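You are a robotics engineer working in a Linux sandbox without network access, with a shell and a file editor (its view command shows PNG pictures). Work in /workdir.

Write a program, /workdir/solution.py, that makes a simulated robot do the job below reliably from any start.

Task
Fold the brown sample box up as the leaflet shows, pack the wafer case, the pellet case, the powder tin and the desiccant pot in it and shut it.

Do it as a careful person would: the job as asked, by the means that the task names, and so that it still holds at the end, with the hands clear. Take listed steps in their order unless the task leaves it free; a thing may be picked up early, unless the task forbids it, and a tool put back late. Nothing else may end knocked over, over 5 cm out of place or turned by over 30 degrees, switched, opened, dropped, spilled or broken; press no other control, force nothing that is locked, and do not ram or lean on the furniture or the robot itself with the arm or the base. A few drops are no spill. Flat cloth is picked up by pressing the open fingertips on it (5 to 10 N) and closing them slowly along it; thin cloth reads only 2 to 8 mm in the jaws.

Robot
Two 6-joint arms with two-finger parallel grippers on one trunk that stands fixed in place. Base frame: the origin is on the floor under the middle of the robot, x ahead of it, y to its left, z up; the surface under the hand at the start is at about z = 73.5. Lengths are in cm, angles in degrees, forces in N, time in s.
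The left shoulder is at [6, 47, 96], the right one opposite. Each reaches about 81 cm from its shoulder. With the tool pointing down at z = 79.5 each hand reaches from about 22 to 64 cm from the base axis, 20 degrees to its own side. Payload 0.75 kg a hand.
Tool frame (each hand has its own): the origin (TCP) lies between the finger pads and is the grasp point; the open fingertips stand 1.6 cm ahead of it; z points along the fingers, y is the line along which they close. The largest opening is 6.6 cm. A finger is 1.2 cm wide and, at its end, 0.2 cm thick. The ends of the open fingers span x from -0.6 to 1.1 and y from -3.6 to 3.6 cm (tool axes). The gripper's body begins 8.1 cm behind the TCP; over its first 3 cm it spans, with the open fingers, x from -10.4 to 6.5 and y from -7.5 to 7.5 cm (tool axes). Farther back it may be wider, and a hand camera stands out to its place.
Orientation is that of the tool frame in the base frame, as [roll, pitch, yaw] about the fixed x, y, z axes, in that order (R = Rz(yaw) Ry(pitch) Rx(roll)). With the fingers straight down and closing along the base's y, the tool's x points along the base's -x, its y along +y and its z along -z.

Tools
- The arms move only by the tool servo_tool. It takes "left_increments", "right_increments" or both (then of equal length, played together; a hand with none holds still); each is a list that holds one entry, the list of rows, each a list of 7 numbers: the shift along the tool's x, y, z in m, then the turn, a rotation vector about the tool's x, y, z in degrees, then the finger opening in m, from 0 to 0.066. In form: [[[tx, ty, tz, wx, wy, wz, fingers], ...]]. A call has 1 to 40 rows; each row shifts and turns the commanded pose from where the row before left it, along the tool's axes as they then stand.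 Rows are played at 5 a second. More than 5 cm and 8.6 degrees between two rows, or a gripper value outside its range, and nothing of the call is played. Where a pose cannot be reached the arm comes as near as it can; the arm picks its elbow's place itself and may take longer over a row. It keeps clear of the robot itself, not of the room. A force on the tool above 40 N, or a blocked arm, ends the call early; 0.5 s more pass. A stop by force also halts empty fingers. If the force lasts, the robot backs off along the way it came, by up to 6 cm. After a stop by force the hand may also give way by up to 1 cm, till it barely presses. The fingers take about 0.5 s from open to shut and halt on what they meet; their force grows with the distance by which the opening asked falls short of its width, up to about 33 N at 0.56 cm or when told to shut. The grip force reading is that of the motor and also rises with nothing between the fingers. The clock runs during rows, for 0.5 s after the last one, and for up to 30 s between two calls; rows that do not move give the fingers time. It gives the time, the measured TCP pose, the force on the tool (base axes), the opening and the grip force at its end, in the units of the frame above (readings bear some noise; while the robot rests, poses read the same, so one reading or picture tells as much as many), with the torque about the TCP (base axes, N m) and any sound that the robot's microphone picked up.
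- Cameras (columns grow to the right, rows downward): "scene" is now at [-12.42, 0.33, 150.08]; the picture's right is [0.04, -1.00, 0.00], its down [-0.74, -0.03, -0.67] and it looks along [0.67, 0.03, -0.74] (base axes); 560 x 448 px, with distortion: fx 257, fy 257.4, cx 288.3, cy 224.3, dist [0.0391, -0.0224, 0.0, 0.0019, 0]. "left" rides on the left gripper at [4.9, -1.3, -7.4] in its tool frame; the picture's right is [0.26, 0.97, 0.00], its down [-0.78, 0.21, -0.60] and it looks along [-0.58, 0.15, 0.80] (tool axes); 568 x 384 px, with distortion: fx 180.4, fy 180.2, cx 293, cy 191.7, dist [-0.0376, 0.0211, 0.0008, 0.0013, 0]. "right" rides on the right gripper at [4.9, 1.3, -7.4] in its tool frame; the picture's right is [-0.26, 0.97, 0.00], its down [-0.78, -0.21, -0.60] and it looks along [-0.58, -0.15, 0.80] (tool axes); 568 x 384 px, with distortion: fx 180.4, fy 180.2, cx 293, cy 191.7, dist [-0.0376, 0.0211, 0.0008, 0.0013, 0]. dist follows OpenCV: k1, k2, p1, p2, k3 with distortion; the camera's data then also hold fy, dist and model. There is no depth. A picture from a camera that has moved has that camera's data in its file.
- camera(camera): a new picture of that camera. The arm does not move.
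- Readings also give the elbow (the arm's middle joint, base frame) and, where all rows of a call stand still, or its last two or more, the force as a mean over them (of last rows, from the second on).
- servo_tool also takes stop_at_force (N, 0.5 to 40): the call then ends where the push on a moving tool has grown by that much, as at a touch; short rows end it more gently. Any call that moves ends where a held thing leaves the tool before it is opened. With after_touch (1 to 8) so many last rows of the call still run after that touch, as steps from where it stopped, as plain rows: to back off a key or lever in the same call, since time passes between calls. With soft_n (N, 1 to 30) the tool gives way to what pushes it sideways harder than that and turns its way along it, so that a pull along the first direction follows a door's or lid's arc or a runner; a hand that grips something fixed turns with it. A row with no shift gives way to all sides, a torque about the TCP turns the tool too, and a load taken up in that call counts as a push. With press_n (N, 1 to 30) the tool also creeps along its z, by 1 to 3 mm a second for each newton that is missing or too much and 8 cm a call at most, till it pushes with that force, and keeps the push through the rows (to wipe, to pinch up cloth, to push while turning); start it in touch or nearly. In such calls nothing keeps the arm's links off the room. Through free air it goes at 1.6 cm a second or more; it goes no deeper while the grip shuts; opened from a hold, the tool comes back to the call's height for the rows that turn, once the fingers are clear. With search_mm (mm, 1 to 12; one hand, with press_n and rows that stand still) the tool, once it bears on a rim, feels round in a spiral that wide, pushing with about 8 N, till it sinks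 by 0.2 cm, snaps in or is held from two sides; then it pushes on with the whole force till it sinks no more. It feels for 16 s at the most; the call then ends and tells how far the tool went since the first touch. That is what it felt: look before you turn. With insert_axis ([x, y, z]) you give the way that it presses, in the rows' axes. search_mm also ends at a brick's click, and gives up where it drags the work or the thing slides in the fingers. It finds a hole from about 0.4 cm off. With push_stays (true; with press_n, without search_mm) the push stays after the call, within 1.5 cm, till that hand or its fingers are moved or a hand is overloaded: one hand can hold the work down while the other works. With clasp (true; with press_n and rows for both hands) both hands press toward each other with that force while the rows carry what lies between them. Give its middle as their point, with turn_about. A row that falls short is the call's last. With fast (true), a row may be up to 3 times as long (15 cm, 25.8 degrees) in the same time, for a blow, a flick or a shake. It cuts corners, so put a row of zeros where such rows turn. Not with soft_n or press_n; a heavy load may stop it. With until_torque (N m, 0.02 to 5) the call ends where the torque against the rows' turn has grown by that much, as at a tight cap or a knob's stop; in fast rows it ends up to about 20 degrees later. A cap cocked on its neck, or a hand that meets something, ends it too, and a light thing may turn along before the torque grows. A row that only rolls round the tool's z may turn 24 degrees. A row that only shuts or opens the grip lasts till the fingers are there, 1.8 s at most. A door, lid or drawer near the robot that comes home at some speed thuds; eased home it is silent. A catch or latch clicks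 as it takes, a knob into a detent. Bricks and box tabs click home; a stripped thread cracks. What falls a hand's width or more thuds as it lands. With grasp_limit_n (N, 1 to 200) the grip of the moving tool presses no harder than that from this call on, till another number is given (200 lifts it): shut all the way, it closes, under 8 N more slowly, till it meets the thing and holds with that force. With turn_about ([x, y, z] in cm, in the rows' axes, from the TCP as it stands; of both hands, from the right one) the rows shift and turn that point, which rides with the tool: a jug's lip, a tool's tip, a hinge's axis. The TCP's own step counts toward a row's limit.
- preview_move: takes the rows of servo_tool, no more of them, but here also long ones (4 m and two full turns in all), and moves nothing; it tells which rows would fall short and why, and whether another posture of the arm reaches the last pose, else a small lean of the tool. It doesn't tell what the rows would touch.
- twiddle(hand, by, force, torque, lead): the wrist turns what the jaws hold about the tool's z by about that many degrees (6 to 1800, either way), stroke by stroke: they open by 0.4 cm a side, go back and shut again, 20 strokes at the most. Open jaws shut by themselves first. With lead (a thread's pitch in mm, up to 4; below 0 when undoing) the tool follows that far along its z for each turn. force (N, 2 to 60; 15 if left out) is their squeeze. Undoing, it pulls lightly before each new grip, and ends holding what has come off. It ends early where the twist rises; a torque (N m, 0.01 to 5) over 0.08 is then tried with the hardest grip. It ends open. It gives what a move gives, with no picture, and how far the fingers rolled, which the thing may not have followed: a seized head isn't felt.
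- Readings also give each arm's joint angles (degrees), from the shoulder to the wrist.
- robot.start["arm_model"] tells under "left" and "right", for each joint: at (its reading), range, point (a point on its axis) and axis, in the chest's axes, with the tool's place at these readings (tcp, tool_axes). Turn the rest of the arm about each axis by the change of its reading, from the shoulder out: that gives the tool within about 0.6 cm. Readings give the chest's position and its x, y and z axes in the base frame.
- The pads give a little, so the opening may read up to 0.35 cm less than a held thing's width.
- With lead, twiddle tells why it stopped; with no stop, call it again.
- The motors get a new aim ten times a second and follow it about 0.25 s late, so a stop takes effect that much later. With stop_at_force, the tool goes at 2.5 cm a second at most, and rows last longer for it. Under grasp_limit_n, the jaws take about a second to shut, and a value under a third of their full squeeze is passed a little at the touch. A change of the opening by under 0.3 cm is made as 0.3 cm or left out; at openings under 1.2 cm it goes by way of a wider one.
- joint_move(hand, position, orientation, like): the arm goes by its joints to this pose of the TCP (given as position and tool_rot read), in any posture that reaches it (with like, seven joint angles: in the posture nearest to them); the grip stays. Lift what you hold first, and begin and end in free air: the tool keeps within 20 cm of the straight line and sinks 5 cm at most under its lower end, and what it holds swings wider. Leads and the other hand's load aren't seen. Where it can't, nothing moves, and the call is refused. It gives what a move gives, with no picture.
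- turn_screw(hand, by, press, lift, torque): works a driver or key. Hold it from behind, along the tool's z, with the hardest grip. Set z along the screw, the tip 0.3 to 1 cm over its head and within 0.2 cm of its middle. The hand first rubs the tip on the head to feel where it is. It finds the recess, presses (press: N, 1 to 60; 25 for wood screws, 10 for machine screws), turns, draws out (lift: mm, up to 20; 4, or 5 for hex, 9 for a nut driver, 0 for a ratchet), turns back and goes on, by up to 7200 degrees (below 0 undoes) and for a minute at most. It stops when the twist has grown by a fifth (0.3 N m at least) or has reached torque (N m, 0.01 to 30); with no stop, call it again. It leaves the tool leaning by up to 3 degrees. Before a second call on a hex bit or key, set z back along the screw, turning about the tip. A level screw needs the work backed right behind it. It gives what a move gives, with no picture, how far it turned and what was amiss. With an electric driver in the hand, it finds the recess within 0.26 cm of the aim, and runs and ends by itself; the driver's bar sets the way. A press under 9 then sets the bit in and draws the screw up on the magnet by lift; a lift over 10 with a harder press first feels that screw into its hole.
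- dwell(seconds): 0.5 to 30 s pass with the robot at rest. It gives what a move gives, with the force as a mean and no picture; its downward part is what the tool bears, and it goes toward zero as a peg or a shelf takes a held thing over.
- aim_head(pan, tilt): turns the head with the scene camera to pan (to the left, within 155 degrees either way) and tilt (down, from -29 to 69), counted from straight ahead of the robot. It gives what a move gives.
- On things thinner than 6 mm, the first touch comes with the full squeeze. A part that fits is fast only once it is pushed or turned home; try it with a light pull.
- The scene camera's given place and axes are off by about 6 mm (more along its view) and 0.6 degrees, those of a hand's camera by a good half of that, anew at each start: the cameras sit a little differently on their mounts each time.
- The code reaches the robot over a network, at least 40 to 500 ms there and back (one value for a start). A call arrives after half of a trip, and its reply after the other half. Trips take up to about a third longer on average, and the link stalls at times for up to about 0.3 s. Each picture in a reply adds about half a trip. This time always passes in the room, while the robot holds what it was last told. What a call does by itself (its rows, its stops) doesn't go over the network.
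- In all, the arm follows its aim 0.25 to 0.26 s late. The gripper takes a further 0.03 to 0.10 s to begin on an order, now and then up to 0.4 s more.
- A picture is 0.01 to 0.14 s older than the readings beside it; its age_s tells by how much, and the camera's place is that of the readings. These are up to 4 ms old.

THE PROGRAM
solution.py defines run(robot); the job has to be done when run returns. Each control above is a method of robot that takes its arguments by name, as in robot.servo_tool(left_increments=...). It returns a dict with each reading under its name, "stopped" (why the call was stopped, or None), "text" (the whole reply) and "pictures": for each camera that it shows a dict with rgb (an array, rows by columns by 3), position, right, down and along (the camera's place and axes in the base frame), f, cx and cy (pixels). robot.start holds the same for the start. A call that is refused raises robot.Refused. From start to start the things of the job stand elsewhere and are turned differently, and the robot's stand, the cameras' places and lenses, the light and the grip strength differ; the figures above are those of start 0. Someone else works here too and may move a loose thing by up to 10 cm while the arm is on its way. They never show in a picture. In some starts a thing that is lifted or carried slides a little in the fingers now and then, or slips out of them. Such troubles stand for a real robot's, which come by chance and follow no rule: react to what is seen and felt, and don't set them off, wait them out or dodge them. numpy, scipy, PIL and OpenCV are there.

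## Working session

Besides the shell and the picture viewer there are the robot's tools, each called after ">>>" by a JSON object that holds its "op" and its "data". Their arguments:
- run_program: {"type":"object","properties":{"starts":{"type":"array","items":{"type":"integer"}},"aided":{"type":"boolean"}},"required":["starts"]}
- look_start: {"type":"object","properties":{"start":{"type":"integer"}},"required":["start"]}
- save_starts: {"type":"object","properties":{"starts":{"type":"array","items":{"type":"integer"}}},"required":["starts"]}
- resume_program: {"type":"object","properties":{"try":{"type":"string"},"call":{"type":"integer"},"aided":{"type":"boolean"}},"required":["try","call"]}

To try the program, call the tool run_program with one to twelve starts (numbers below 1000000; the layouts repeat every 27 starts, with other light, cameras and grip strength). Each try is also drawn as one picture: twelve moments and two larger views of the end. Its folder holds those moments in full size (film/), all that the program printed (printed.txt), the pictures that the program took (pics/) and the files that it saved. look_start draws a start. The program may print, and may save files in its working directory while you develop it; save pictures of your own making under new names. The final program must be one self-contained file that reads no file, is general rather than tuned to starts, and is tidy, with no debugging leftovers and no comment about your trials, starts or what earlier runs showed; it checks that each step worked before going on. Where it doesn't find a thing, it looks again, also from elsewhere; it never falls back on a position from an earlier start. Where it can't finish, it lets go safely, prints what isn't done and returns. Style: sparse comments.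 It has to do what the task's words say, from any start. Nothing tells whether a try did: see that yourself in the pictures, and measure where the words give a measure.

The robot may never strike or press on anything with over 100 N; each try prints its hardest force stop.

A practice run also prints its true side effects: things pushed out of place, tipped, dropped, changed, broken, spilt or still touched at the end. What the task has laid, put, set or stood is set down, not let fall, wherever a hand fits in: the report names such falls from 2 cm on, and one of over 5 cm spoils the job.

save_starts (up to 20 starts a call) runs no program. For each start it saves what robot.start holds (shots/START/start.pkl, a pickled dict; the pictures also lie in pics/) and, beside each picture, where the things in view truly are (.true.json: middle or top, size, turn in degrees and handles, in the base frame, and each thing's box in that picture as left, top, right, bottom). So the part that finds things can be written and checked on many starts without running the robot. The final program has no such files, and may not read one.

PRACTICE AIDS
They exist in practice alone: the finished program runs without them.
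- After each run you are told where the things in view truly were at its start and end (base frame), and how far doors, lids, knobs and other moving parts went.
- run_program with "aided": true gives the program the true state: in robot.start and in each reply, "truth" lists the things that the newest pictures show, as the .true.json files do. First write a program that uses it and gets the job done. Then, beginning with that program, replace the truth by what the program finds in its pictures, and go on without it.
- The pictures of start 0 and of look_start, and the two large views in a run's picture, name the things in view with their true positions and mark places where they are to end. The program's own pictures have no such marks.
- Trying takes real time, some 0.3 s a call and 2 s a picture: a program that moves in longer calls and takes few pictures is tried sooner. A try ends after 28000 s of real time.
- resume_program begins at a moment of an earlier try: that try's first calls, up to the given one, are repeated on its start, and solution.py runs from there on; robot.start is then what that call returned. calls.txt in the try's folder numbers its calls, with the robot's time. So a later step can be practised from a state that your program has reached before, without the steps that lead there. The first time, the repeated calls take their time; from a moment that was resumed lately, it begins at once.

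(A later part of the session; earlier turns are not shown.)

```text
truly, parts that move: brown sample box left front ear turns from 90 (shut) to 0 (open) degrees: -0 at the start, -30.3 to 155.4 on the way, 90 at the end; brown sample box left side turns from 90 (shut) to 0 (open) degrees: -0 at the start, -0 to 148.4 on the way, 89.7 at the end; brown sample box front wall turns from 90 (shut) to 0 (open) degrees: -0 at the start, -0.2 to 90.7 on the way, 89.4 at the end; brown sample box wall top turns from 90 (shut) to 0 (open) degrees: -0 at the start, -0 to 90.8 on the way, 90.7 at the end; brown sample box inner wall turns from 90 (shut) to 0 (open) degrees: 0 at the start, 0 to 109.9 on the way, 88.5 at the end; brown sample box left back ear turns from 90 (shut) to 0 (open) degrees: 0 at the start, -30.2 to 167.9 on the way, 89.4 at the end; brown sample box back wall turns from 90 (shut) to 0 (open) degrees: -0 at the start, -0.2 to 90.5 on the way, 87.5 at the end; brown sample box right front ear turns from 90 (shut) to 0 (open) degrees: -0 at the start, -24.3 to 153.9 on the way, 89.6 at the end
The box is folded, packed and shut.

start 237: the program ran to its end; ended at 654 s after 404 calls; force stops 0; side effects: none; picture: runs/063_start237/film.png
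truly, at the start (base frame, cm): brown sample box middle [42.6, 3.5, 73.6], turned 30.0 degrees; wafer case middle [62.8, 38.9, 74.4], turned -120.0 degrees; brown sample box inside top [42.5, 3.7, 73.8], turned 30.0 degrees; pellet case middle [56.6, 27.8, 74.4], turned -98.0 degrees; powder tin middle [44.8, -35.1, 74.5], turned 71.0 degrees; desiccant pot middle [34.2, -23.3, 74.5], turned 77.0 degrees; brown sample box right lid wing middle [40.7, 25.5, 73.6], turned to 0.0 degrees (shut 90.0, open 0.0); brown sample box right back ear middle [46.6, 17.5, 73.6], turned to 0.0 degrees (shut 90.0, open 0.0); brown sample box lid middle [32.7, 20.4, 73.6], turned to -0.0 degrees (shut 90.0, open 0.0); brown sample box back wall middle [37.5, 12.2, 73.6], turned to -0.0 degrees (shut 90.0, open 0.0); brown sample box lid flap middle [28.0, 28.3, 73.6], turned to 0.0 degrees (shut 90.0, open 0.0); brown sample box left front ear middle [38.7, -10.7, 73.6], turned to -0.0 degrees (shut 90.0, open 0.0); brown sample box right side middle [51.7, 8.9, 73.6], turned to -0.0 degrees (shut 90.0, open 0.0); brown sample box left side middle [33.5, -1.8, 73.6], turned to 0.0 degrees (shut 90.0, open 0.0); brown sample box left lid wing middle [24.3, 15.9, 73.6], turned to 0.0 degrees (shut 90.0, open 0.0); brown sample box left back ear middle [28.4, 6.8, 73.6], turned to 0.0 degrees (shut 90.0, open 0.0)
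truly, at the end (base frame, cm): brown sample box middle [41.1, -5.6, 73.7], turned -5.0 degrees; wafer case middle [62.8, 38.9, 74.4], turned -120.0 degrees; brown sample box inside top [41.2, -5.4, 73.8], turned -5.0 degrees; pellet case middle [56.6, 27.8, 74.4], turned -98.0 degrees; powder tin middle [44.8, -35.1, 74.5], turned 71.0 degrees; desiccant pot middle [52.3, -30.1, 74.5], turned 43.0 degrees; brown sample box lid flap middle [43.4, 23.1, 73.7], turned to 0.2 degrees (shut 90.0, open 0.0); brown sample box inner wall middle [39.9, -21.0, 73.7], turned to -0.0 degrees (shut 90.0, open 0.0); brown sample box wall top middle [40.1, -18.3, 73.7], turned to 0.5 degrees (shut 90.0, open 0.0); brown sample box left front ear middle [31.1, -15.0, 75.8], turned to -6.8 degrees (shut 90.0, open 0.0); brown sample box left lid wing middle [33.2, 15.1, 73.7], turned to 0.4 degrees (shut 90.0, open 0.0); column lid middle [56.1, 69.5, 74.5], turned 180.0 degrees; brown sample box front wall middle [40.3, -15.6, 73.7], turned to 0.1 degrees (shut 90.0, open 0.0); relief valve middle [63.0, 61.5, 75.5], turned 180.0 degrees; brown sample box lid middle [42.7, 14.0, 73.7], turned to -0.0 degrees (shut 90.0, open 0.0); brown sample box right front ear middle [50.8, -16.6, 73.7], turned to 0.8 degrees (shut 90.0, open 0.0)
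truly, parts that move: brown sample box right lid wing turns from 90 (shut) to 0 (open) degrees: 0 at the start, 0 to 0.2 on the way, 0.2 at the end; brown sample box right back ear turns from 90 (shut) to 0 (open) degrees: 0 at the start, 0 to 0.4 on the way, 0.4 at the end; brown sample box lid turns from 90 (shut) to 0 (open) degrees: -0 at the start, -0.1 to 0.1 on the way, -0 at the end; brown sample box back wall turns from 90 (shut) to 0 (open) degrees: -0 at the start, -0.1 to 0.1 on the way, -0 at the end; brown sample box lid flap turns from 90 (shut) to 0 (open) degrees: 0 at the start, 0 to 0.3 on the way, 0.2 at the end; brown sample box left front ear turns from 90 (shut) to 0 (open) degrees: -0 at the start, -17.7 to 0.1 on the way, -6.8 at the end; brown sample box right side turns from 90 (shut) to 0 (open) degrees: -0 at the start, -0.3 to 0.2 on the way, 0.1 at the end; brown sample box left side turns from 90 (shut) to 0 (open) degrees: 0 at the start, 0 to 143.6 on the way, 72.7 at the end
Not done: fold the far side up; fold the back ears in; fold the front ears in; lock the front wall; fold the far wing up; fold the near wing up; fold the flap up; square the back ears; pack the wafer case; pack the pellet case; pack the powder tin; pack the desiccant pot; raise the back wall; shut the lid

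start 238: the program ran to its end; ended at 181 s after 150 calls; force stops 0; side effects: none; picture: runs/063_start238/film.png
truly, at the start (base frame, cm): brown sample box middle [42.0, -1.3, 73.6], turned -13.0 degrees; wafer case middle [48.8, 37.3, 74.4], turned -80.0 degrees; brown sample box inside top [42.1, -1.2, 73.8], turned -13.0 degrees; pellet case middle [40.6, 36.9, 74.4], turned 86.0 degrees; powder tin middle [69.5, -28.3, 74.5], turned 79.0 degrees; desiccant pot middle [41.4, -30.6, 74.5], turned -6.0 degrees; brown sample box left lid wing middle [37.3, 20.2, 73.6], turned to 0.0 degrees (shut 90.0, open 0.0); brown sample box left back ear middle [34.0, 10.8, 73.6], turned to 0.0 degrees (shut 90.0, open 0.0); brown sample box lid middle [46.5, 17.8, 73.6], turned to 0.0 degrees (shut 90.0, open 0.0); brown sample box lid flap middle [48.6, 26.6, 73.6], turned to 0.0 degrees (shut 90.0, open 0.0); brown sample box back wall middle [44.3, 8.5, 73.6], turned to -0.0 degrees (shut 90.0, open 0.0); brown sample box left front ear middle [29.4, -8.9, 73.6], turned to -0.0 degrees (shut 90.0, open 0.0); brown sample box left side middle [31.7, 1.1, 73.6], turned to -0.0 degrees (shut 90.0, open 0.0); brown sample box front wall middle [39.7, -11.2, 73.6], turned to -0.0 degrees (shut 90.0, open 0.0); brown sample box wall top middle [39.1, -13.8, 73.6], turned to -0.0 degrees (shut 90.0, open 0.0); brown sample box right lid wing middle [55.9, 15.9, 73.6], turned to 0.0 degrees (shut 90.0, open 0.0)
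truly, at the end (base frame, cm): brown sample box middle [42.0, -1.3, 73.6], turned -13.0 degrees; wafer case middle [48.8, 37.3, 74.4], turned -80.0 degrees; brown sample box inside top [42.1, -1.2, 73.8], turned -13.0 degrees; pellet case middle [40.6, 36.9, 74.4], turned 86.0 degrees; powder tin middle [69.5, -28.3, 74.5], turned 79.0 degrees; desiccant pot middle [41.4, -30.6, 74.5], turned -6.0 degrees; brown sample box lid flap middle [48.6, 26.6, 73.6], turned to 0.0 degrees (shut 90.0, open 0.0); brown sample box left lid wing middle [37.3, 20.2, 73.6], turned to 0.0 degrees (shut 90.0, open 0.0); brown sample box inner wall middle [38.5, -16.4, 73.6], turned to 0.0 degrees (shut 90.0, open 0.0); column lid middle [56.1, 69.5, 74.5], turned 180.0 degrees; brown sample box lid middle [46.5, 17.8, 73.6], turned to 0.0 degrees (shut 90.0, open 0.0); relief valve middle [63.0, 61.5, 75.5], turned 180.0 degrees; brown sample box wall top middle [39.1, -13.8, 73.6], turned to -0.0 degrees (shut 90.0, open 0.0); brown sample box left back ear middle [34.0, 10.8, 73.6], turned to 0.0 degrees (shut 90.0, open 0.0); brown sample box front wall middle [39.7, -11.2, 73.6], turned to -0.0 degrees (shut 90.0, open 0.0)
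truly, parts that move: brown sample box left lid wing turns from 90 (shut) to 0 (open) degrees: 0 at the start, 0 to 0 on the way, 0 at the end; brown sample box left back ear turns from 90 (shut) to 0 (open) degrees: 0 at the start, 0 to 0 on the way, 0 at the end; brown sample box lid turns from 90 (shut) to 0 (open) degrees: 0 at the start, 0 to 0 on the way, 0 at the end; brown sample box lid flap turns from 90 (shut) to 0 (open) degrees: 0 at the start, 0 to 0 on the way, 0 at the end; brown sample box back wall turns from 90 (shut) to 0 (open) degrees: -0 at the start, -0 to -0 on the way, -0 at the end; brown sample box left front ear turns from 90 (shut) to 0 (open) degrees: -0 at the start, -0 to -0 on the way, -0 at the end; brown sample box left side turns from 90 (shut) to 0 (open) degrees: -0 at the start, -0 to -0 on the way, -0 at the end; brown sample box front wall turns from 90 (shut) to 0 (open) degrees: -0 at the start, -0 to -0 on the way, -0 at the end
Trying again: the desiccant pot is not where it was
Trying again: the desiccant pot is not to be seen
Trying again: the desiccant pot is not where it was
Trying again: the desiccant pot is not to be seen
Trying again: the desiccant pot is not where it was
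Trying again: the desiccant pot is not where it was
Trying again: the desiccant pot is not to be seen
Not done: make room; get ready; fold the near side up; fold the far side up; fold the back ears in; fold the front ears in; lock the front wall; fold the far wing up; fold the near wing up; fold the flap up; square the back ears; pack the wafer case; pack the pellet case; pack the powder tin; pack the desiccant pot; raise the back wall; shut the lid
```

```bash
cd /workdir && md5sum solution.py && ls runs/063_start238/pics | grep png | tr '\n' ' ' | cut -c1-900; python3 - <<'E'
from PIL import Image, ImageDraw
import glob
d='runs/063_start238/pics/'
fs=sorted(glob.glob(d+'*.png'))[20:26]
W=Image.new('RGB',(568*3,448*2))
for i,f in enumerate(fs):
    im=Image.open(f).convert('RGB'); ImageDraw.Draw(im).text((5,5),f.split('/')[-1],fill='red'); W.paste(im,(568*(i%3),448*(i//3)))
W.save('v/a.png')
E
```

```text
e5171f9eb606361e5dd5a3b63a9b9bfa  solution.py
000_left.png 000_right.png 000_scene.png 004_scene.png 006_left.png 007_right.png 009_left.png 010_right.png 013_left.png 014_right.png 016_left.png 017_right.png 020_left.png 021_right.png 023_left.png 024_right.png 026_left.png 027_right.png 030_left.png 031_right.png 033_scene.png 035_scene.png 038_right.png 041_scene.png 043_scene.png 045_scene.png 048_scene.png 051_left.png 053_left.png 056_left.png 058_left.png 060_left.png 064_right.png 066_right.png 068_right.png 071_right.png 073_right.png 078_scene.png 081_right.png 084_scene.png 086_scene.png 088_scene.png 091_scene.png 094_left.png 096_left.png 099_left.png 101_left.png 103_left.png 107_right.png 109_right.png 111_right.png 114_right.png 116_right.png 121_scene.png 123_right.png 127_scene.png 130_right.png 133_scene.png 135_scene.png 137_scene.png 140_scene.png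 143_left.png 145_left.png 147_left.png 150_left.png 152_left.png 
```

View /workdir/v/a.png

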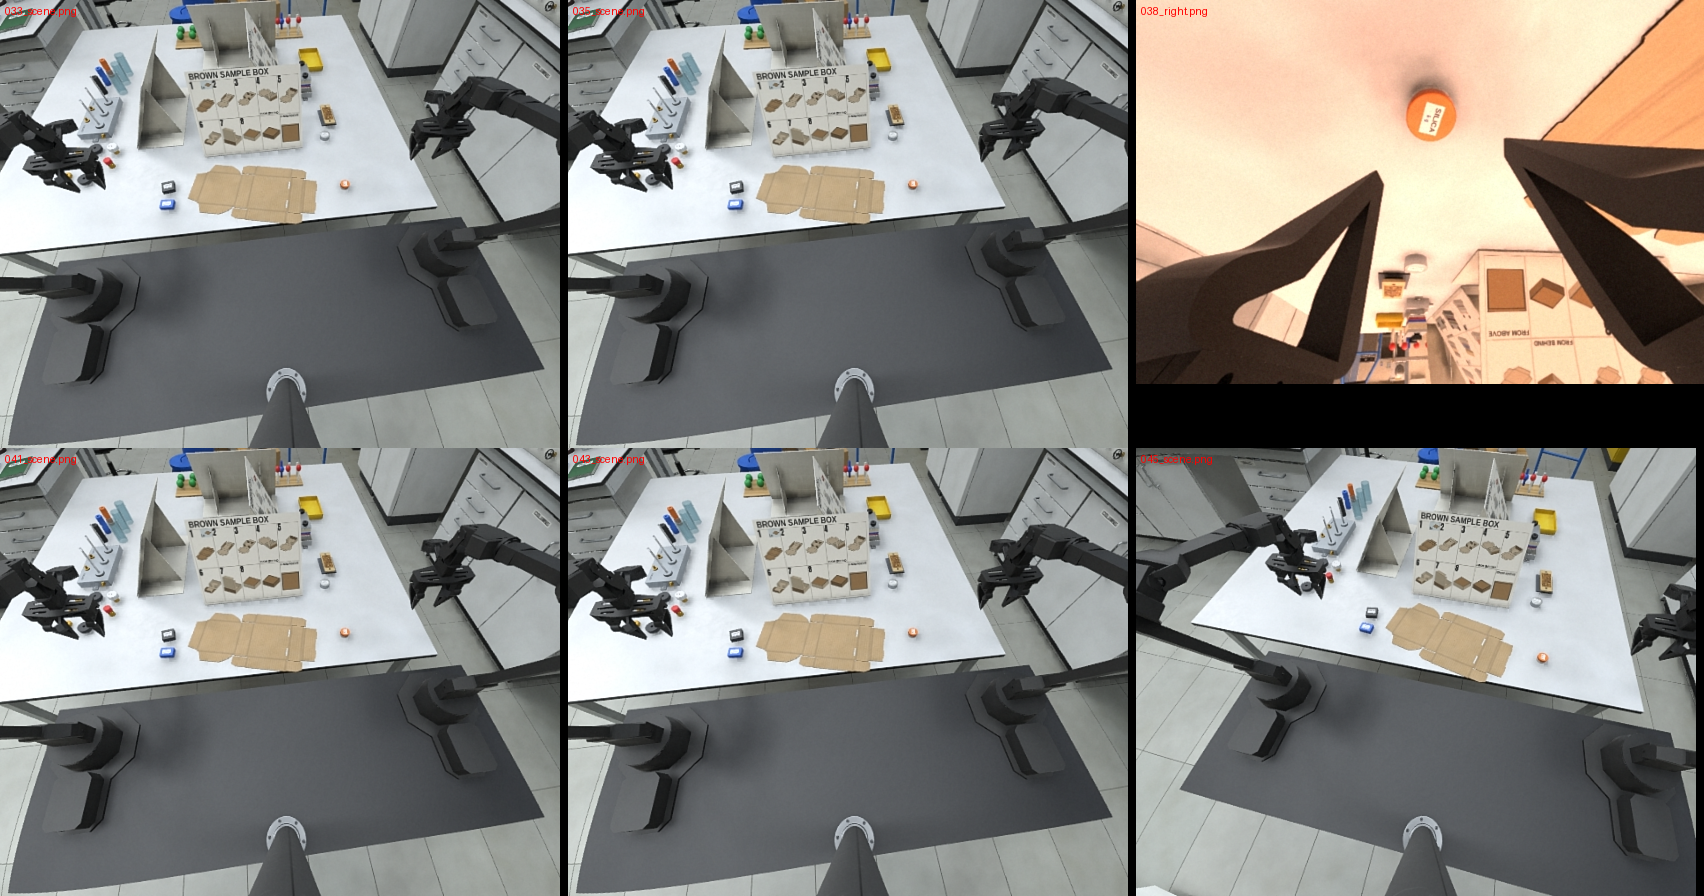

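```bash
cd /workdir; ls; wc -l core.py geo.py eye.py job.py solution.py; cat eye.py
```

```text
__pycache__
armfit.py
ba.pkl
ba.py
cal1.pkl
cal1.py
cal2.py
calib.pkl
calib2.pkl
cam.py
core.py
core_ctx10.py
core_ctx11.py
core_ctx12.py
core_ctx13.py
core_ctx14.py
core_ctx6.py
core_ctx7.py
dev.py
dev0.py
dev2.py
dev_ctx6.py
e.py
e1.py
ed.py
ev.py
ev2.py
ev3.py
ev4.py
ev5.py
exp1.py
exp10.py
exp11.py
exp12.py
exp2.py
exp3.py
exp4.py
exp5.py
exp6.py
exp7.py
exp8.py
exp9.py
eye.py
eye_ctx10.py
eye_ctx11.py
eye_ctx12.py
eye_ctx13.py
eye_ctx14.py
eye_ctx7.py
eye_ctx8.py
f.sh
f2.sh
feas.py
final_v1.py
final_v2.py
final_v3.py
fit0.py
fold.py
fold_ctx6.py
fr1.py
fr2.py
geo.py
geo_ctx11.py
geo_ctx12.py
geo_ctx13.py
geo_ctx14.py
gf.sh
grid.py
job.py
job0.py
job_ctx10.py
job_ctx11.py
job_ctx12.py
job_ctx13.py
job_ctx14.py
job_ctx8.py
job_ctx9.py
kin.py
kin0.py
lay.py
lg.sh
lib.py
lib0.py
mk.py
mk.sh
mk2.py
mock.py
mosaic.py
pics
pin.py
plot.py
ps.py
pv.py
pv2.py
r.sh
rch.py
rl.py
rp.py
rp1.py
rp2.py
rp3.py
rp4.py
rp5.py
rp6.py
runs
sh4.py
shape.py
sheet.py
shots
sim.py
sim2.py
sl.sh
solution.py
start0
stiff.py
t1.py
t2.py
t3.py
t4.py
t5.py
t6.py
t7.py
tr.sh
two.sh
v
x1.py
x2.py
x3.py
xa.py
xb.py
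xl.py
xr.py
   292 core.py
   103 geo.py
   317 eye.py
   825 job.py
  1537 solution.py
  3074 total


# ---------------------------------------------------------------- seeing the box

class Head:
    """Carries the scene camera; its `error` is laid out like an arm's."""
    name, q = 'scene', None

    def __init__(self):
        self.error = np.zeros(18)

    def place(self, q, error=None):
        return np.zeros(3), np.eye(3)


class View:
    """A picture, sorted into card (1), bare surroundings (-1) and what the dark robot may hide (0)."""

    def __init__(self, picture, holder):
        self.holder, self.q = holder, holder.q
        self.lens = np.array([[picture['f'], 0, picture['cx']],
                              [0, picture.get('fy', picture['f']), picture['cy']], [0, 0, 1.]])
        self.dist = np.array(picture.get('dist', [0] * 5), float)
        p, R = holder.place(self.q, np.zeros(18))
        axes = Rotation.from_matrix(np.array([picture[k] for k in ('right', 'down', 'along')]).T).as_matrix()
        self.mount = R.T @ (picture['position'] - p), R.T @ axes
        rgb = cv2.GaussianBlur(picture['rgb'].astype(np.float32), (0, 0), .7)
        bright = rgb[rgb.mean(2) >= .75 * np.percentile(rgb.mean(2), 92)] + 1
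        warmth = bright[:, 0] / bright[:, 2]
        self.rgb = rgb / np.median(bright[warmth < 1.12 * np.percentile(warmth, 20)], 0)
        red, blue = self.rgb[..., 0], self.rgb[..., 2]
        self.brown = red - blue
        card = (self.brown > .115 * (red + blue)) & (self.brown > .07)
        self.sort = np.where(card, 1., np.where(self.rgb.mean(2) > .5, -1., 0.)).astype(np.float32)
        self.aim()

    def pose(self, error):
        p, R = self.holder.place(self.q, error)
        return p + R @ (self.mount[0] + error[6:9]), R @ turn(error[9:12]) @ self.mount[1]

    def aim(self):
        self.eye, self.axes = self.pose(self.holder.error)

    def project(self, points):
        x, y, z = np.moveaxis((np.asarray(points) - self.eye) @ self.axes, -1, 0)
        x, y = (np.clip(a / np.maximum(z, 1e-3), -3, 3) for a in (x, y))
        k1, k2, p1, p2, k3 = self.dist
        r = x * x + y * y
        k = 1 + (k1 * r + k2 * r * r + k3 * r ** 3) * (r < 5)
        x, y = x * k + 2 * p1 * x * y + p2 * (r + 2 * x * x), y * k + 2 * p2 * x * y + p1 * (r + 2 * y * y)
        return np.stack([x, y], -1) * self.lens.diagonal()[:2] + self.lens[:2, 2]

    def rays(self, pixels):
        flat = cv2.undistortPoints(np.asarray(pixels, float).reshape(-1, 1, 2), self.lens, self.dist)[:, 0]
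        return np.c_[flat, np.ones(len(flat))] @ self.axes.T

    @staticmethod
    def sample(image, pixels):
        return cv2.remap(image, pixels.astype(np.float32), None, cv2.INTER_LINEAR)

    def plan(self, centre, half, scale):
        """The picture laid on the level plane through `centre`, and where each of its pixels lies."""
        x, y = np.meshgrid(*[np.arange(-h, h + scale / 2, scale) for h in half], indexing='ij')
        spots = np.stack([x, y, 0 * x], -1) + centre
        return self.sample(self.rgb, self.project(spots)), spots

    def grid(self, centre, radius=36):
        """Rays towards the surroundings of a point, and the signed area of card that each one sees."""
        scale = np.linalg.norm(centre - self.eye) / self.lens[0, 0]
        step = int(np.clip(.6 / scale, 2, 6))
        v, u = np.mgrid[:self.sort.shape[0]:step, :self.sort.shape[1]:step].reshape(2, -1)
        rays, sort = unit(self.rays(np.c_[u, v])), self.sort[v, u]
        near = (np.linalg.norm(np.cross(rays, centre - self.eye), axis=1) < radius) & (sort != 0)
        return rays[near], sort[near] * (step * scale) ** 2

    def outline(self, box, radius):
        """Compares the box's outline with the picture, within `radius` cm.

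        Gives how far the edge lies outside each point (pixels), the weight of that, how it changes with
        the box's pose and creases and with the camera's pose, and which points should have been seen."""
        frames = box.frames()
        R, origin = (np.array(a)[RIM_PANEL] for a in zip(*frames.values()))
        points, along, middle = (np.einsum('nij,nj->ni', R, a) for a in (RIM, RIM_ALONG, RIM_MIDDLE))
        out = unit(np.cross(points + origin - self.eye, along))
        out *= np.sign(np.sum(out * (points - middle), 1))[:, None]
        points += origin + R[:, :, 2] * CARD / 2 * np.sign(np.sum(out * R[:, :, 2], 1))[:, None]
        pixels = self.project(points)
        keep = ((pixels > 5) & (pixels < np.array(self.sort.shape[::-1]) - 6)).all(1)
        keep &= ~box.hides(self.eye, points + .15 * out - self.eye) & ~box.hides(self.eye, points + .6 * out - self.eye)
        if not keep.any():
            return None
        points, along, out, pixels, panel = (a[keep] for a in (points, along, out, pixels, RIM_PANEL))
        normal = unit((self.project(points + .01 * along) - pixels) @ [[0, 1], [-1, 0]])
        scale = np.sum((self.project(points + .01 * out) - pixels) * normal, 1) / .01
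        normal, scale = normal * np.sign(scale)[:, None], np.abs(scale)
        span = np.maximum(radius * scale, 2)

        steps = np.linspace(-1, 1, 41)
        line = pixels[:, None] + (span[:, None] * steps)[..., None] * normal[:, None]
        width = np.maximum(span / 20, 1)[:, None, None] * normal[:, None]
        drop = self.sample(self.brown, line - width) - self.sample(self.brown, line + width)
        inside, outside = (self.sample(self.sort, line + k * (width + 2 * normal[:, None])) for k in (-1, 1))
        drop *= (inside > .3) & (outside < -.3)
        best = (drop * (1 - .5 * steps ** 2)).argmax(1)
        drop = np.maximum(drop - .7 * drop[np.arange(len(best)), best, None], 0)
        drop *= np.abs(np.arange(41) - best[:, None]) < 12
        found = drop.max(1) > .012
        offset = span * (drop @ steps) / (drop.sum(1) + 1e-9)
        weight = found / (1 + (offset / np.maximum(span / 3, 1)) ** 2) / (1 + (.15 * scale) ** 2 + (span / 4) ** 2)

        pull = out * scale[:, None]
        by_box = [pull[:, 0], pull[:, 1], np.radians(np.cross(points - box.at(0, 0), pull)[:, 2])]
        for name, carried in zip(CREASES, CARRIES[panel].T):
            (S, origin), (_, point, axis, _) = frames[name], PANELS[name]
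            by_box.append(carried * np.radians(np.cross((points - origin) @ S - [*point, 0], pull @ S) @ [*axis, 0]))
        by_camera = -np.c_[pull, np.radians(np.cross(points - self.eye, pull))]
        due = (inside[:, 20] != 0) & (outside[:, 20] != 0)
        return offset, weight, np.array(by_box).T, by_camera, due, found & (np.abs(offset) < 1 + .25 * scale)

    def sensitivity(self):
        """How the camera's place and axes change with the errors of what holds it."""
        poses = [self.pose(self.holder.error + step) for step in np.eye(18) * .01]
        return np.array([[*(eye - self.eye), *rotvec(axes @ self.axes.T)] for eye, axes in poses]).T / .01


class Eyes:
    """Follows the box in the pictures, and learns the errors of the arms and cameras from the flat blank."""

    DOUBT = np.tile([1, 1, 1, 3, 3, 3, .35, .35, .35, .35, .35, .35, .5, .5, .5, .4, .4, .4], (3, 1))
    DOUBT[2, 6:12] = .7
    JITTER = np.array([.05, .05, .05, .1, .1, .1, .4])

    def __init__(self, body):
        self.robot, self.head = body.robot, Head()
        self.holders = [*body.arms, self.head]
        self.knowledge = np.diag(self.DOUBT.ravel() ** -2)

    def take(self, *holders):
        return [View(self.robot.camera(camera=h.name)['pictures'][h.name], h) for h in holders]

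    def fit(self, box, views, radii, loose=(), learn=False):
        """Refines the box and its `loose` creases on its outline; gives the share that the pictures bear out."""
        n = 3 + len(CREASES)
        angles = np.array([box.angle[name] for name in CREASES])
        x = start = np.r_[box.pose, angles, np.ravel([h.error for h in self.holders])]
        doubt = np.where(angles == 0, 1e-3, [5 if name in loose else .5 for name in CREASES])
        prior = block_diag(np.diag(np.r_[5, 5, 10, doubt] ** -2), self.knowledge * (1 if learn else 1e6))
        for radius in radii:
            H, g, seen = prior.copy(), prior @ (start - x), np.zeros(2)
            for view in views:
                compared = view.outline(box, radius)
                if compared is None:
                    continue
                offset, weight, by_box, by_camera, due, met = compared
                A = np.zeros((len(offset), len(x) + 1))
                A[:, :n], A[:, -1] = by_box, offset
                if learn:
                    first = n + 18 * self.holders.index(view.holder)
                    A[:, first:first + 18] = by_camera @ view.sensitivity()
                C = np.c_[by_camera, np.ones(len(offset))] * self.JITTER
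                WA, WC = A.T * weight, C.T * weight
                M = WA @ A - WA @ C @ np.linalg.solve(WC @ C + np.eye(7), WC @ A)
                H, g, seen = H + M[:-1, :-1], g + M[:-1, -1], seen + [(due & met).sum(), due.sum()]
            x = x + np.linalg.solve(H, g)
            box.pose = x[:3]
            box.angle.update(zip(CREASES, np.where(angles == 0, 0, x[3:n])))
            if learn:
                for holder, error in zip(self.holders, x[n:].reshape(3, 18)):
                    holder.error = error
                for view in views:
                    view.aim()
        if learn:
            self.knowledge = np.linalg.inv(np.linalg.inv(H)[n:, n:])
        return seen[0] / (seen[1] + 20)

    def sight_fingers(self, arm, views):
        """Refines a hand camera's mount from the ends of the open fingers, which are dark in all pictures."""
        view, light = views[0], np.max([v.rgb.mean(2) for v in views], 0)
        p, R = arm.place(view.q)
        x, z = np.meshgrid(np.arange(-.9, 1.6, .03), np.arange(-.5, 3.5, .03))
        for y in -3.3, 3.3:
            dark = view.sample(light, view.project(p + np.stack([x, 0 * x + y, z], -1) @ R.T)) < .5
            end = z[dark].max(initial=0)
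            if not .3 < end < 3.3:
                continue
            seen = np.array([x[dark & (z > end - .5)].mean(), y, end])
            ray = seen - R.T @ (view.eye - p)
            across = np.eye(3) - np.outer(unit(ray), unit(ray))
            H, first = np.zeros((3, 54)), 18 * self.holders.index(arm) + 6
            H[:, first:first + 6] = across @ np.c_[np.eye(3), np.radians(np.cross(np.eye(3), ray)).T] / .04
            self.knowledge = self.knowledge + H.T @ H
            change = np.linalg.solve(self.knowledge, H.T @ across @ (TIP + [0, y, 0] - seen) / .04)
            for holder, error in zip(self.holders, change.reshape(3, 18)):
                holder.error = holder.error + error
            view.aim()
            p, R = arm.place(view.q)

    def choose(self, box, views, states):
        """The state in which the box covers the card in the pictures best; the first one if in doubt."""
        moving = [n for n in PANELS if set(states[0]) & set(lineage(n))]
        score = np.r_[2., np.zeros(len(states) - 1)]
        for view in views:
            rays, area = view.grid(box.at(0, 0))
            free = ~box.hides(view.eye, rays, set(PANELS) - set(moving))
            rays, area = rays[free], area[free]
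            score += [area @ box.hides(view.eye, rays, moving, **state) for state in states]
        return states[score.argmax()]

    def refine(self, near, views, doubts, angle):
        """The best fit that one state out of each doubt leads to, and the share that the pictures bear out."""
        box, loose = Box(*near.pose, near.lid), [name for states in doubts for name in states[0]]
        for radii in (2, 1.2, .7), (1.2, .7, .4, .25):
            box.angle = dict(angle)
            for states in doubts:
                box.angle.update(self.choose(box, views, states))
            share = self.fit(box, views, radii, loose)
        return box, share

    def follow(self, box, views, doubts=(), least=.55):
        """Brings the box up to date if it is about where it was; each doubt lists states that creases may be in."""
        new = Box(*box.pose, box.lid, box.angle)
        self.fit(new, views, (3, 2, 1.2), [name for states in doubts for name in states[0]])
        doubts = [[{name: box.angle[name] for name in states[0]}] + states for states in doubts]
        new, share = self.refine(new, views, doubts, box.angle)
        for states in doubts[:1]:      # a flap that leans towards the cameras looks much like one that leans away
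            name = next(iter(states[0]))
            others = [state for state in states if abs(state[name] - new.angle[name]) > 40]
            rival, rival_share = self.refine(new, views, [others, *doubts[1:]], box.angle) if others else (new, 0)
            if rival_share > share and abs(rival.angle[name] - new.angle[name]) > 30:
                new, share = rival, rival_share
        if share > least:
            box.pose, box.angle = new.pose, new.angle
        return share > least

    def search(self, view, known, states):
        """Finds the box anywhere in a scene picture: flat, or as it is `known`, or in one of the states."""
        rays, area = view.grid(np.array([45., 0, TABLE]), 62)
        spots = view.eye + rays * ((TABLE - view.eye[2]) / rays[:, 2:])
        count, labels, stats, _ = cv2.connectedComponentsWithStats((view.sort > 0).astype(np.uint8))
        pixel = view.project(spots).round().astype(int)
        blob = labels[pixel[:, 1], pixel[:, 0]] * (spots[:, 0] < 72)
        middle = spots[blob == 1 + np.bincount(blob, minlength=count + 1)[1:].argmax()].mean(0)

        def guess(yaw, lid, angle):
            box = Box(*middle[:2], yaw, lid, angle)
            box.pose[:2] += (middle - spots[box.hides(view.eye, rays)].mean(0))[:2]
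            return box

        def overlap(box):
            return area @ box.hides(view.eye, rays)
        kinds, yaws = [(1, None), (-1, None)], range(-90, 90, 8)
        if known:
            kinds = [(known.lid, {**known.angle, **state}) for state in [{}, *states]]
            yaws = known.pose[2] + np.arange(-64, 65, 8)
        boxes = [max((guess(yaw, *kind) for yaw in yaws), key=overlap) for kind in kinds]
        for box in boxes:
            self.fit(box, [view], (3, 2, 1.2, .8))
        return max(boxes, key=overlap)


# ---------------------------------------------------------------- seeing the things to pack

# Length, width (none if round), height, and the top's lightness, redness and greenness with their leeway.
THINGS = {'pellet case': (4.8, 3.6, 1.8, (.62, -.5, -.08), (.35, .32, .2)),
          'desiccant pot': (3.6, None, 2., (.8, .55, -.06), (.35, .36, .14)),
          'wafer case': (4.6, 4.6, 1.8, (.42, 0, 0), (.28, .14, .1)),
          'powder tin': (4.4, None, 2., (.95, 0, 0), (.25, .12, .08))}
LABEL = np.array([.95, 0, 0])


def find_thing(view, box, name, centre, half, avoid=(), scale=.1):
    """The best match for a thing's top within `half` cm of `centre`: how good it is, its place and its turn."""
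    length, width, height, colour, leeway = THINGS[name]
    image, spots = view.plan([*centre[:2], TABLE + height], np.add(half, 6), scale)
    x, y = np.meshgrid(*[np.arange(-round(6 / scale), round(6 / scale) + 1) * scale] * 2, indexing='ij')
    radius = np.hypot(x, y)

    def mean(values, zone):
        return cv2.filter2D(values.astype(np.float32), -1, zone / zone.sum())
    grads = [cv2.Sobel(image, -1, dy, dx) / 8 / scale for dx, dy in ((1, 0), (0, 1))]
    xx, yy, xy = (np.sum(a * b, 2) for a, b in ((grads[0],) * 2, (grads[1],) * 2, grads))
    field = np.array([xx - yy, 2 * xy]) / (xx + yy + .06 ** 2)
    tint = image @ np.array([[1 / 3, 1, -.5], [1 / 3, 0, 1], [1 / 3, -1, -.5]], np.float32)
    card = box.hides(view.eye, spots.reshape(-1, 3) - view.eye).reshape(spots.shape[:2])
    clutter = (tint[..., 1] > .07) & (mean(card, radius < 1.2) < .01)
    trust = 1 / (1 + (mean(clutter, np.abs(radius - 4.7) < 1.2) / .22) ** 2)
    trust *= np.interp(np.linalg.norm(spots[..., :2], axis=2), (79, 88), (1, .5))
    trust *= (np.abs(spots[..., :2] - centre[:2]) <= half).all(2)
    for spot in avoid:
        trust *= np.linalg.norm(spots[..., :2] - spot[:2], axis=2) > 3.3

    def misfit(zone, expected):
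        return np.sum(((mean(tint, zone) - expected) / leeway) ** 4, 2)
    label = misfit(radius < .9, .8 * LABEL + .2 * np.array(colour))
    best = 0., None, 0.
    for yaw in range(0, 90 if width == length else 180, round(50 * scale)) if width else [0]:
        if width:
            a, b = np.abs(x * cos(yaw) + y * sin(yaw)) - length / 2, np.abs(y * cos(yaw) - x * sin(yaw)) - width / 2
            depth, normal = -np.maximum(a, b), yaw + 90 * (b > a)
        else:
            depth, normal = length / 2 - radius, atan2(y, x)
        edge = np.exp(-(depth / (1.1 * scale)) ** 2)
        shape = sum(cv2.filter2D(f, -1, edge * k(2 * normal) / edge.sum()) for f, k in zip(field, (cos, sin)))
        score = trust * shape / (1 + (label + misfit(np.abs(depth - .4) < .2, colour)) / 2)
        at = np.unravel_index(score.argmax(), score.shape)
        if score[at] > best[0]:
            best = score[at], spots[at], yaw
    return best


def bare_table(view):
    """Spots on the table, how far the bare top reaches around each, and the x of the table's near edge."""
    image, spots = view.plan([45, 0, TABLE], (27, 72), .5)
    bare = (image.mean(2) > .72) & (np.ptp(image, axis=2) < .13)
    room = cv2.distanceTransform(np.pad(bare, 1).astype(np.uint8), cv2.DIST_L2, 5)[1:-1, 1:-1] * .5
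    edge = np.percentile(spots[(room > 1.2).argmax(0), 0, 0][np.abs(spots[0, :, 1]) < 45], 30) - 1.2
    return spots.reshape(-1, 3), room.ravel(), edge
```

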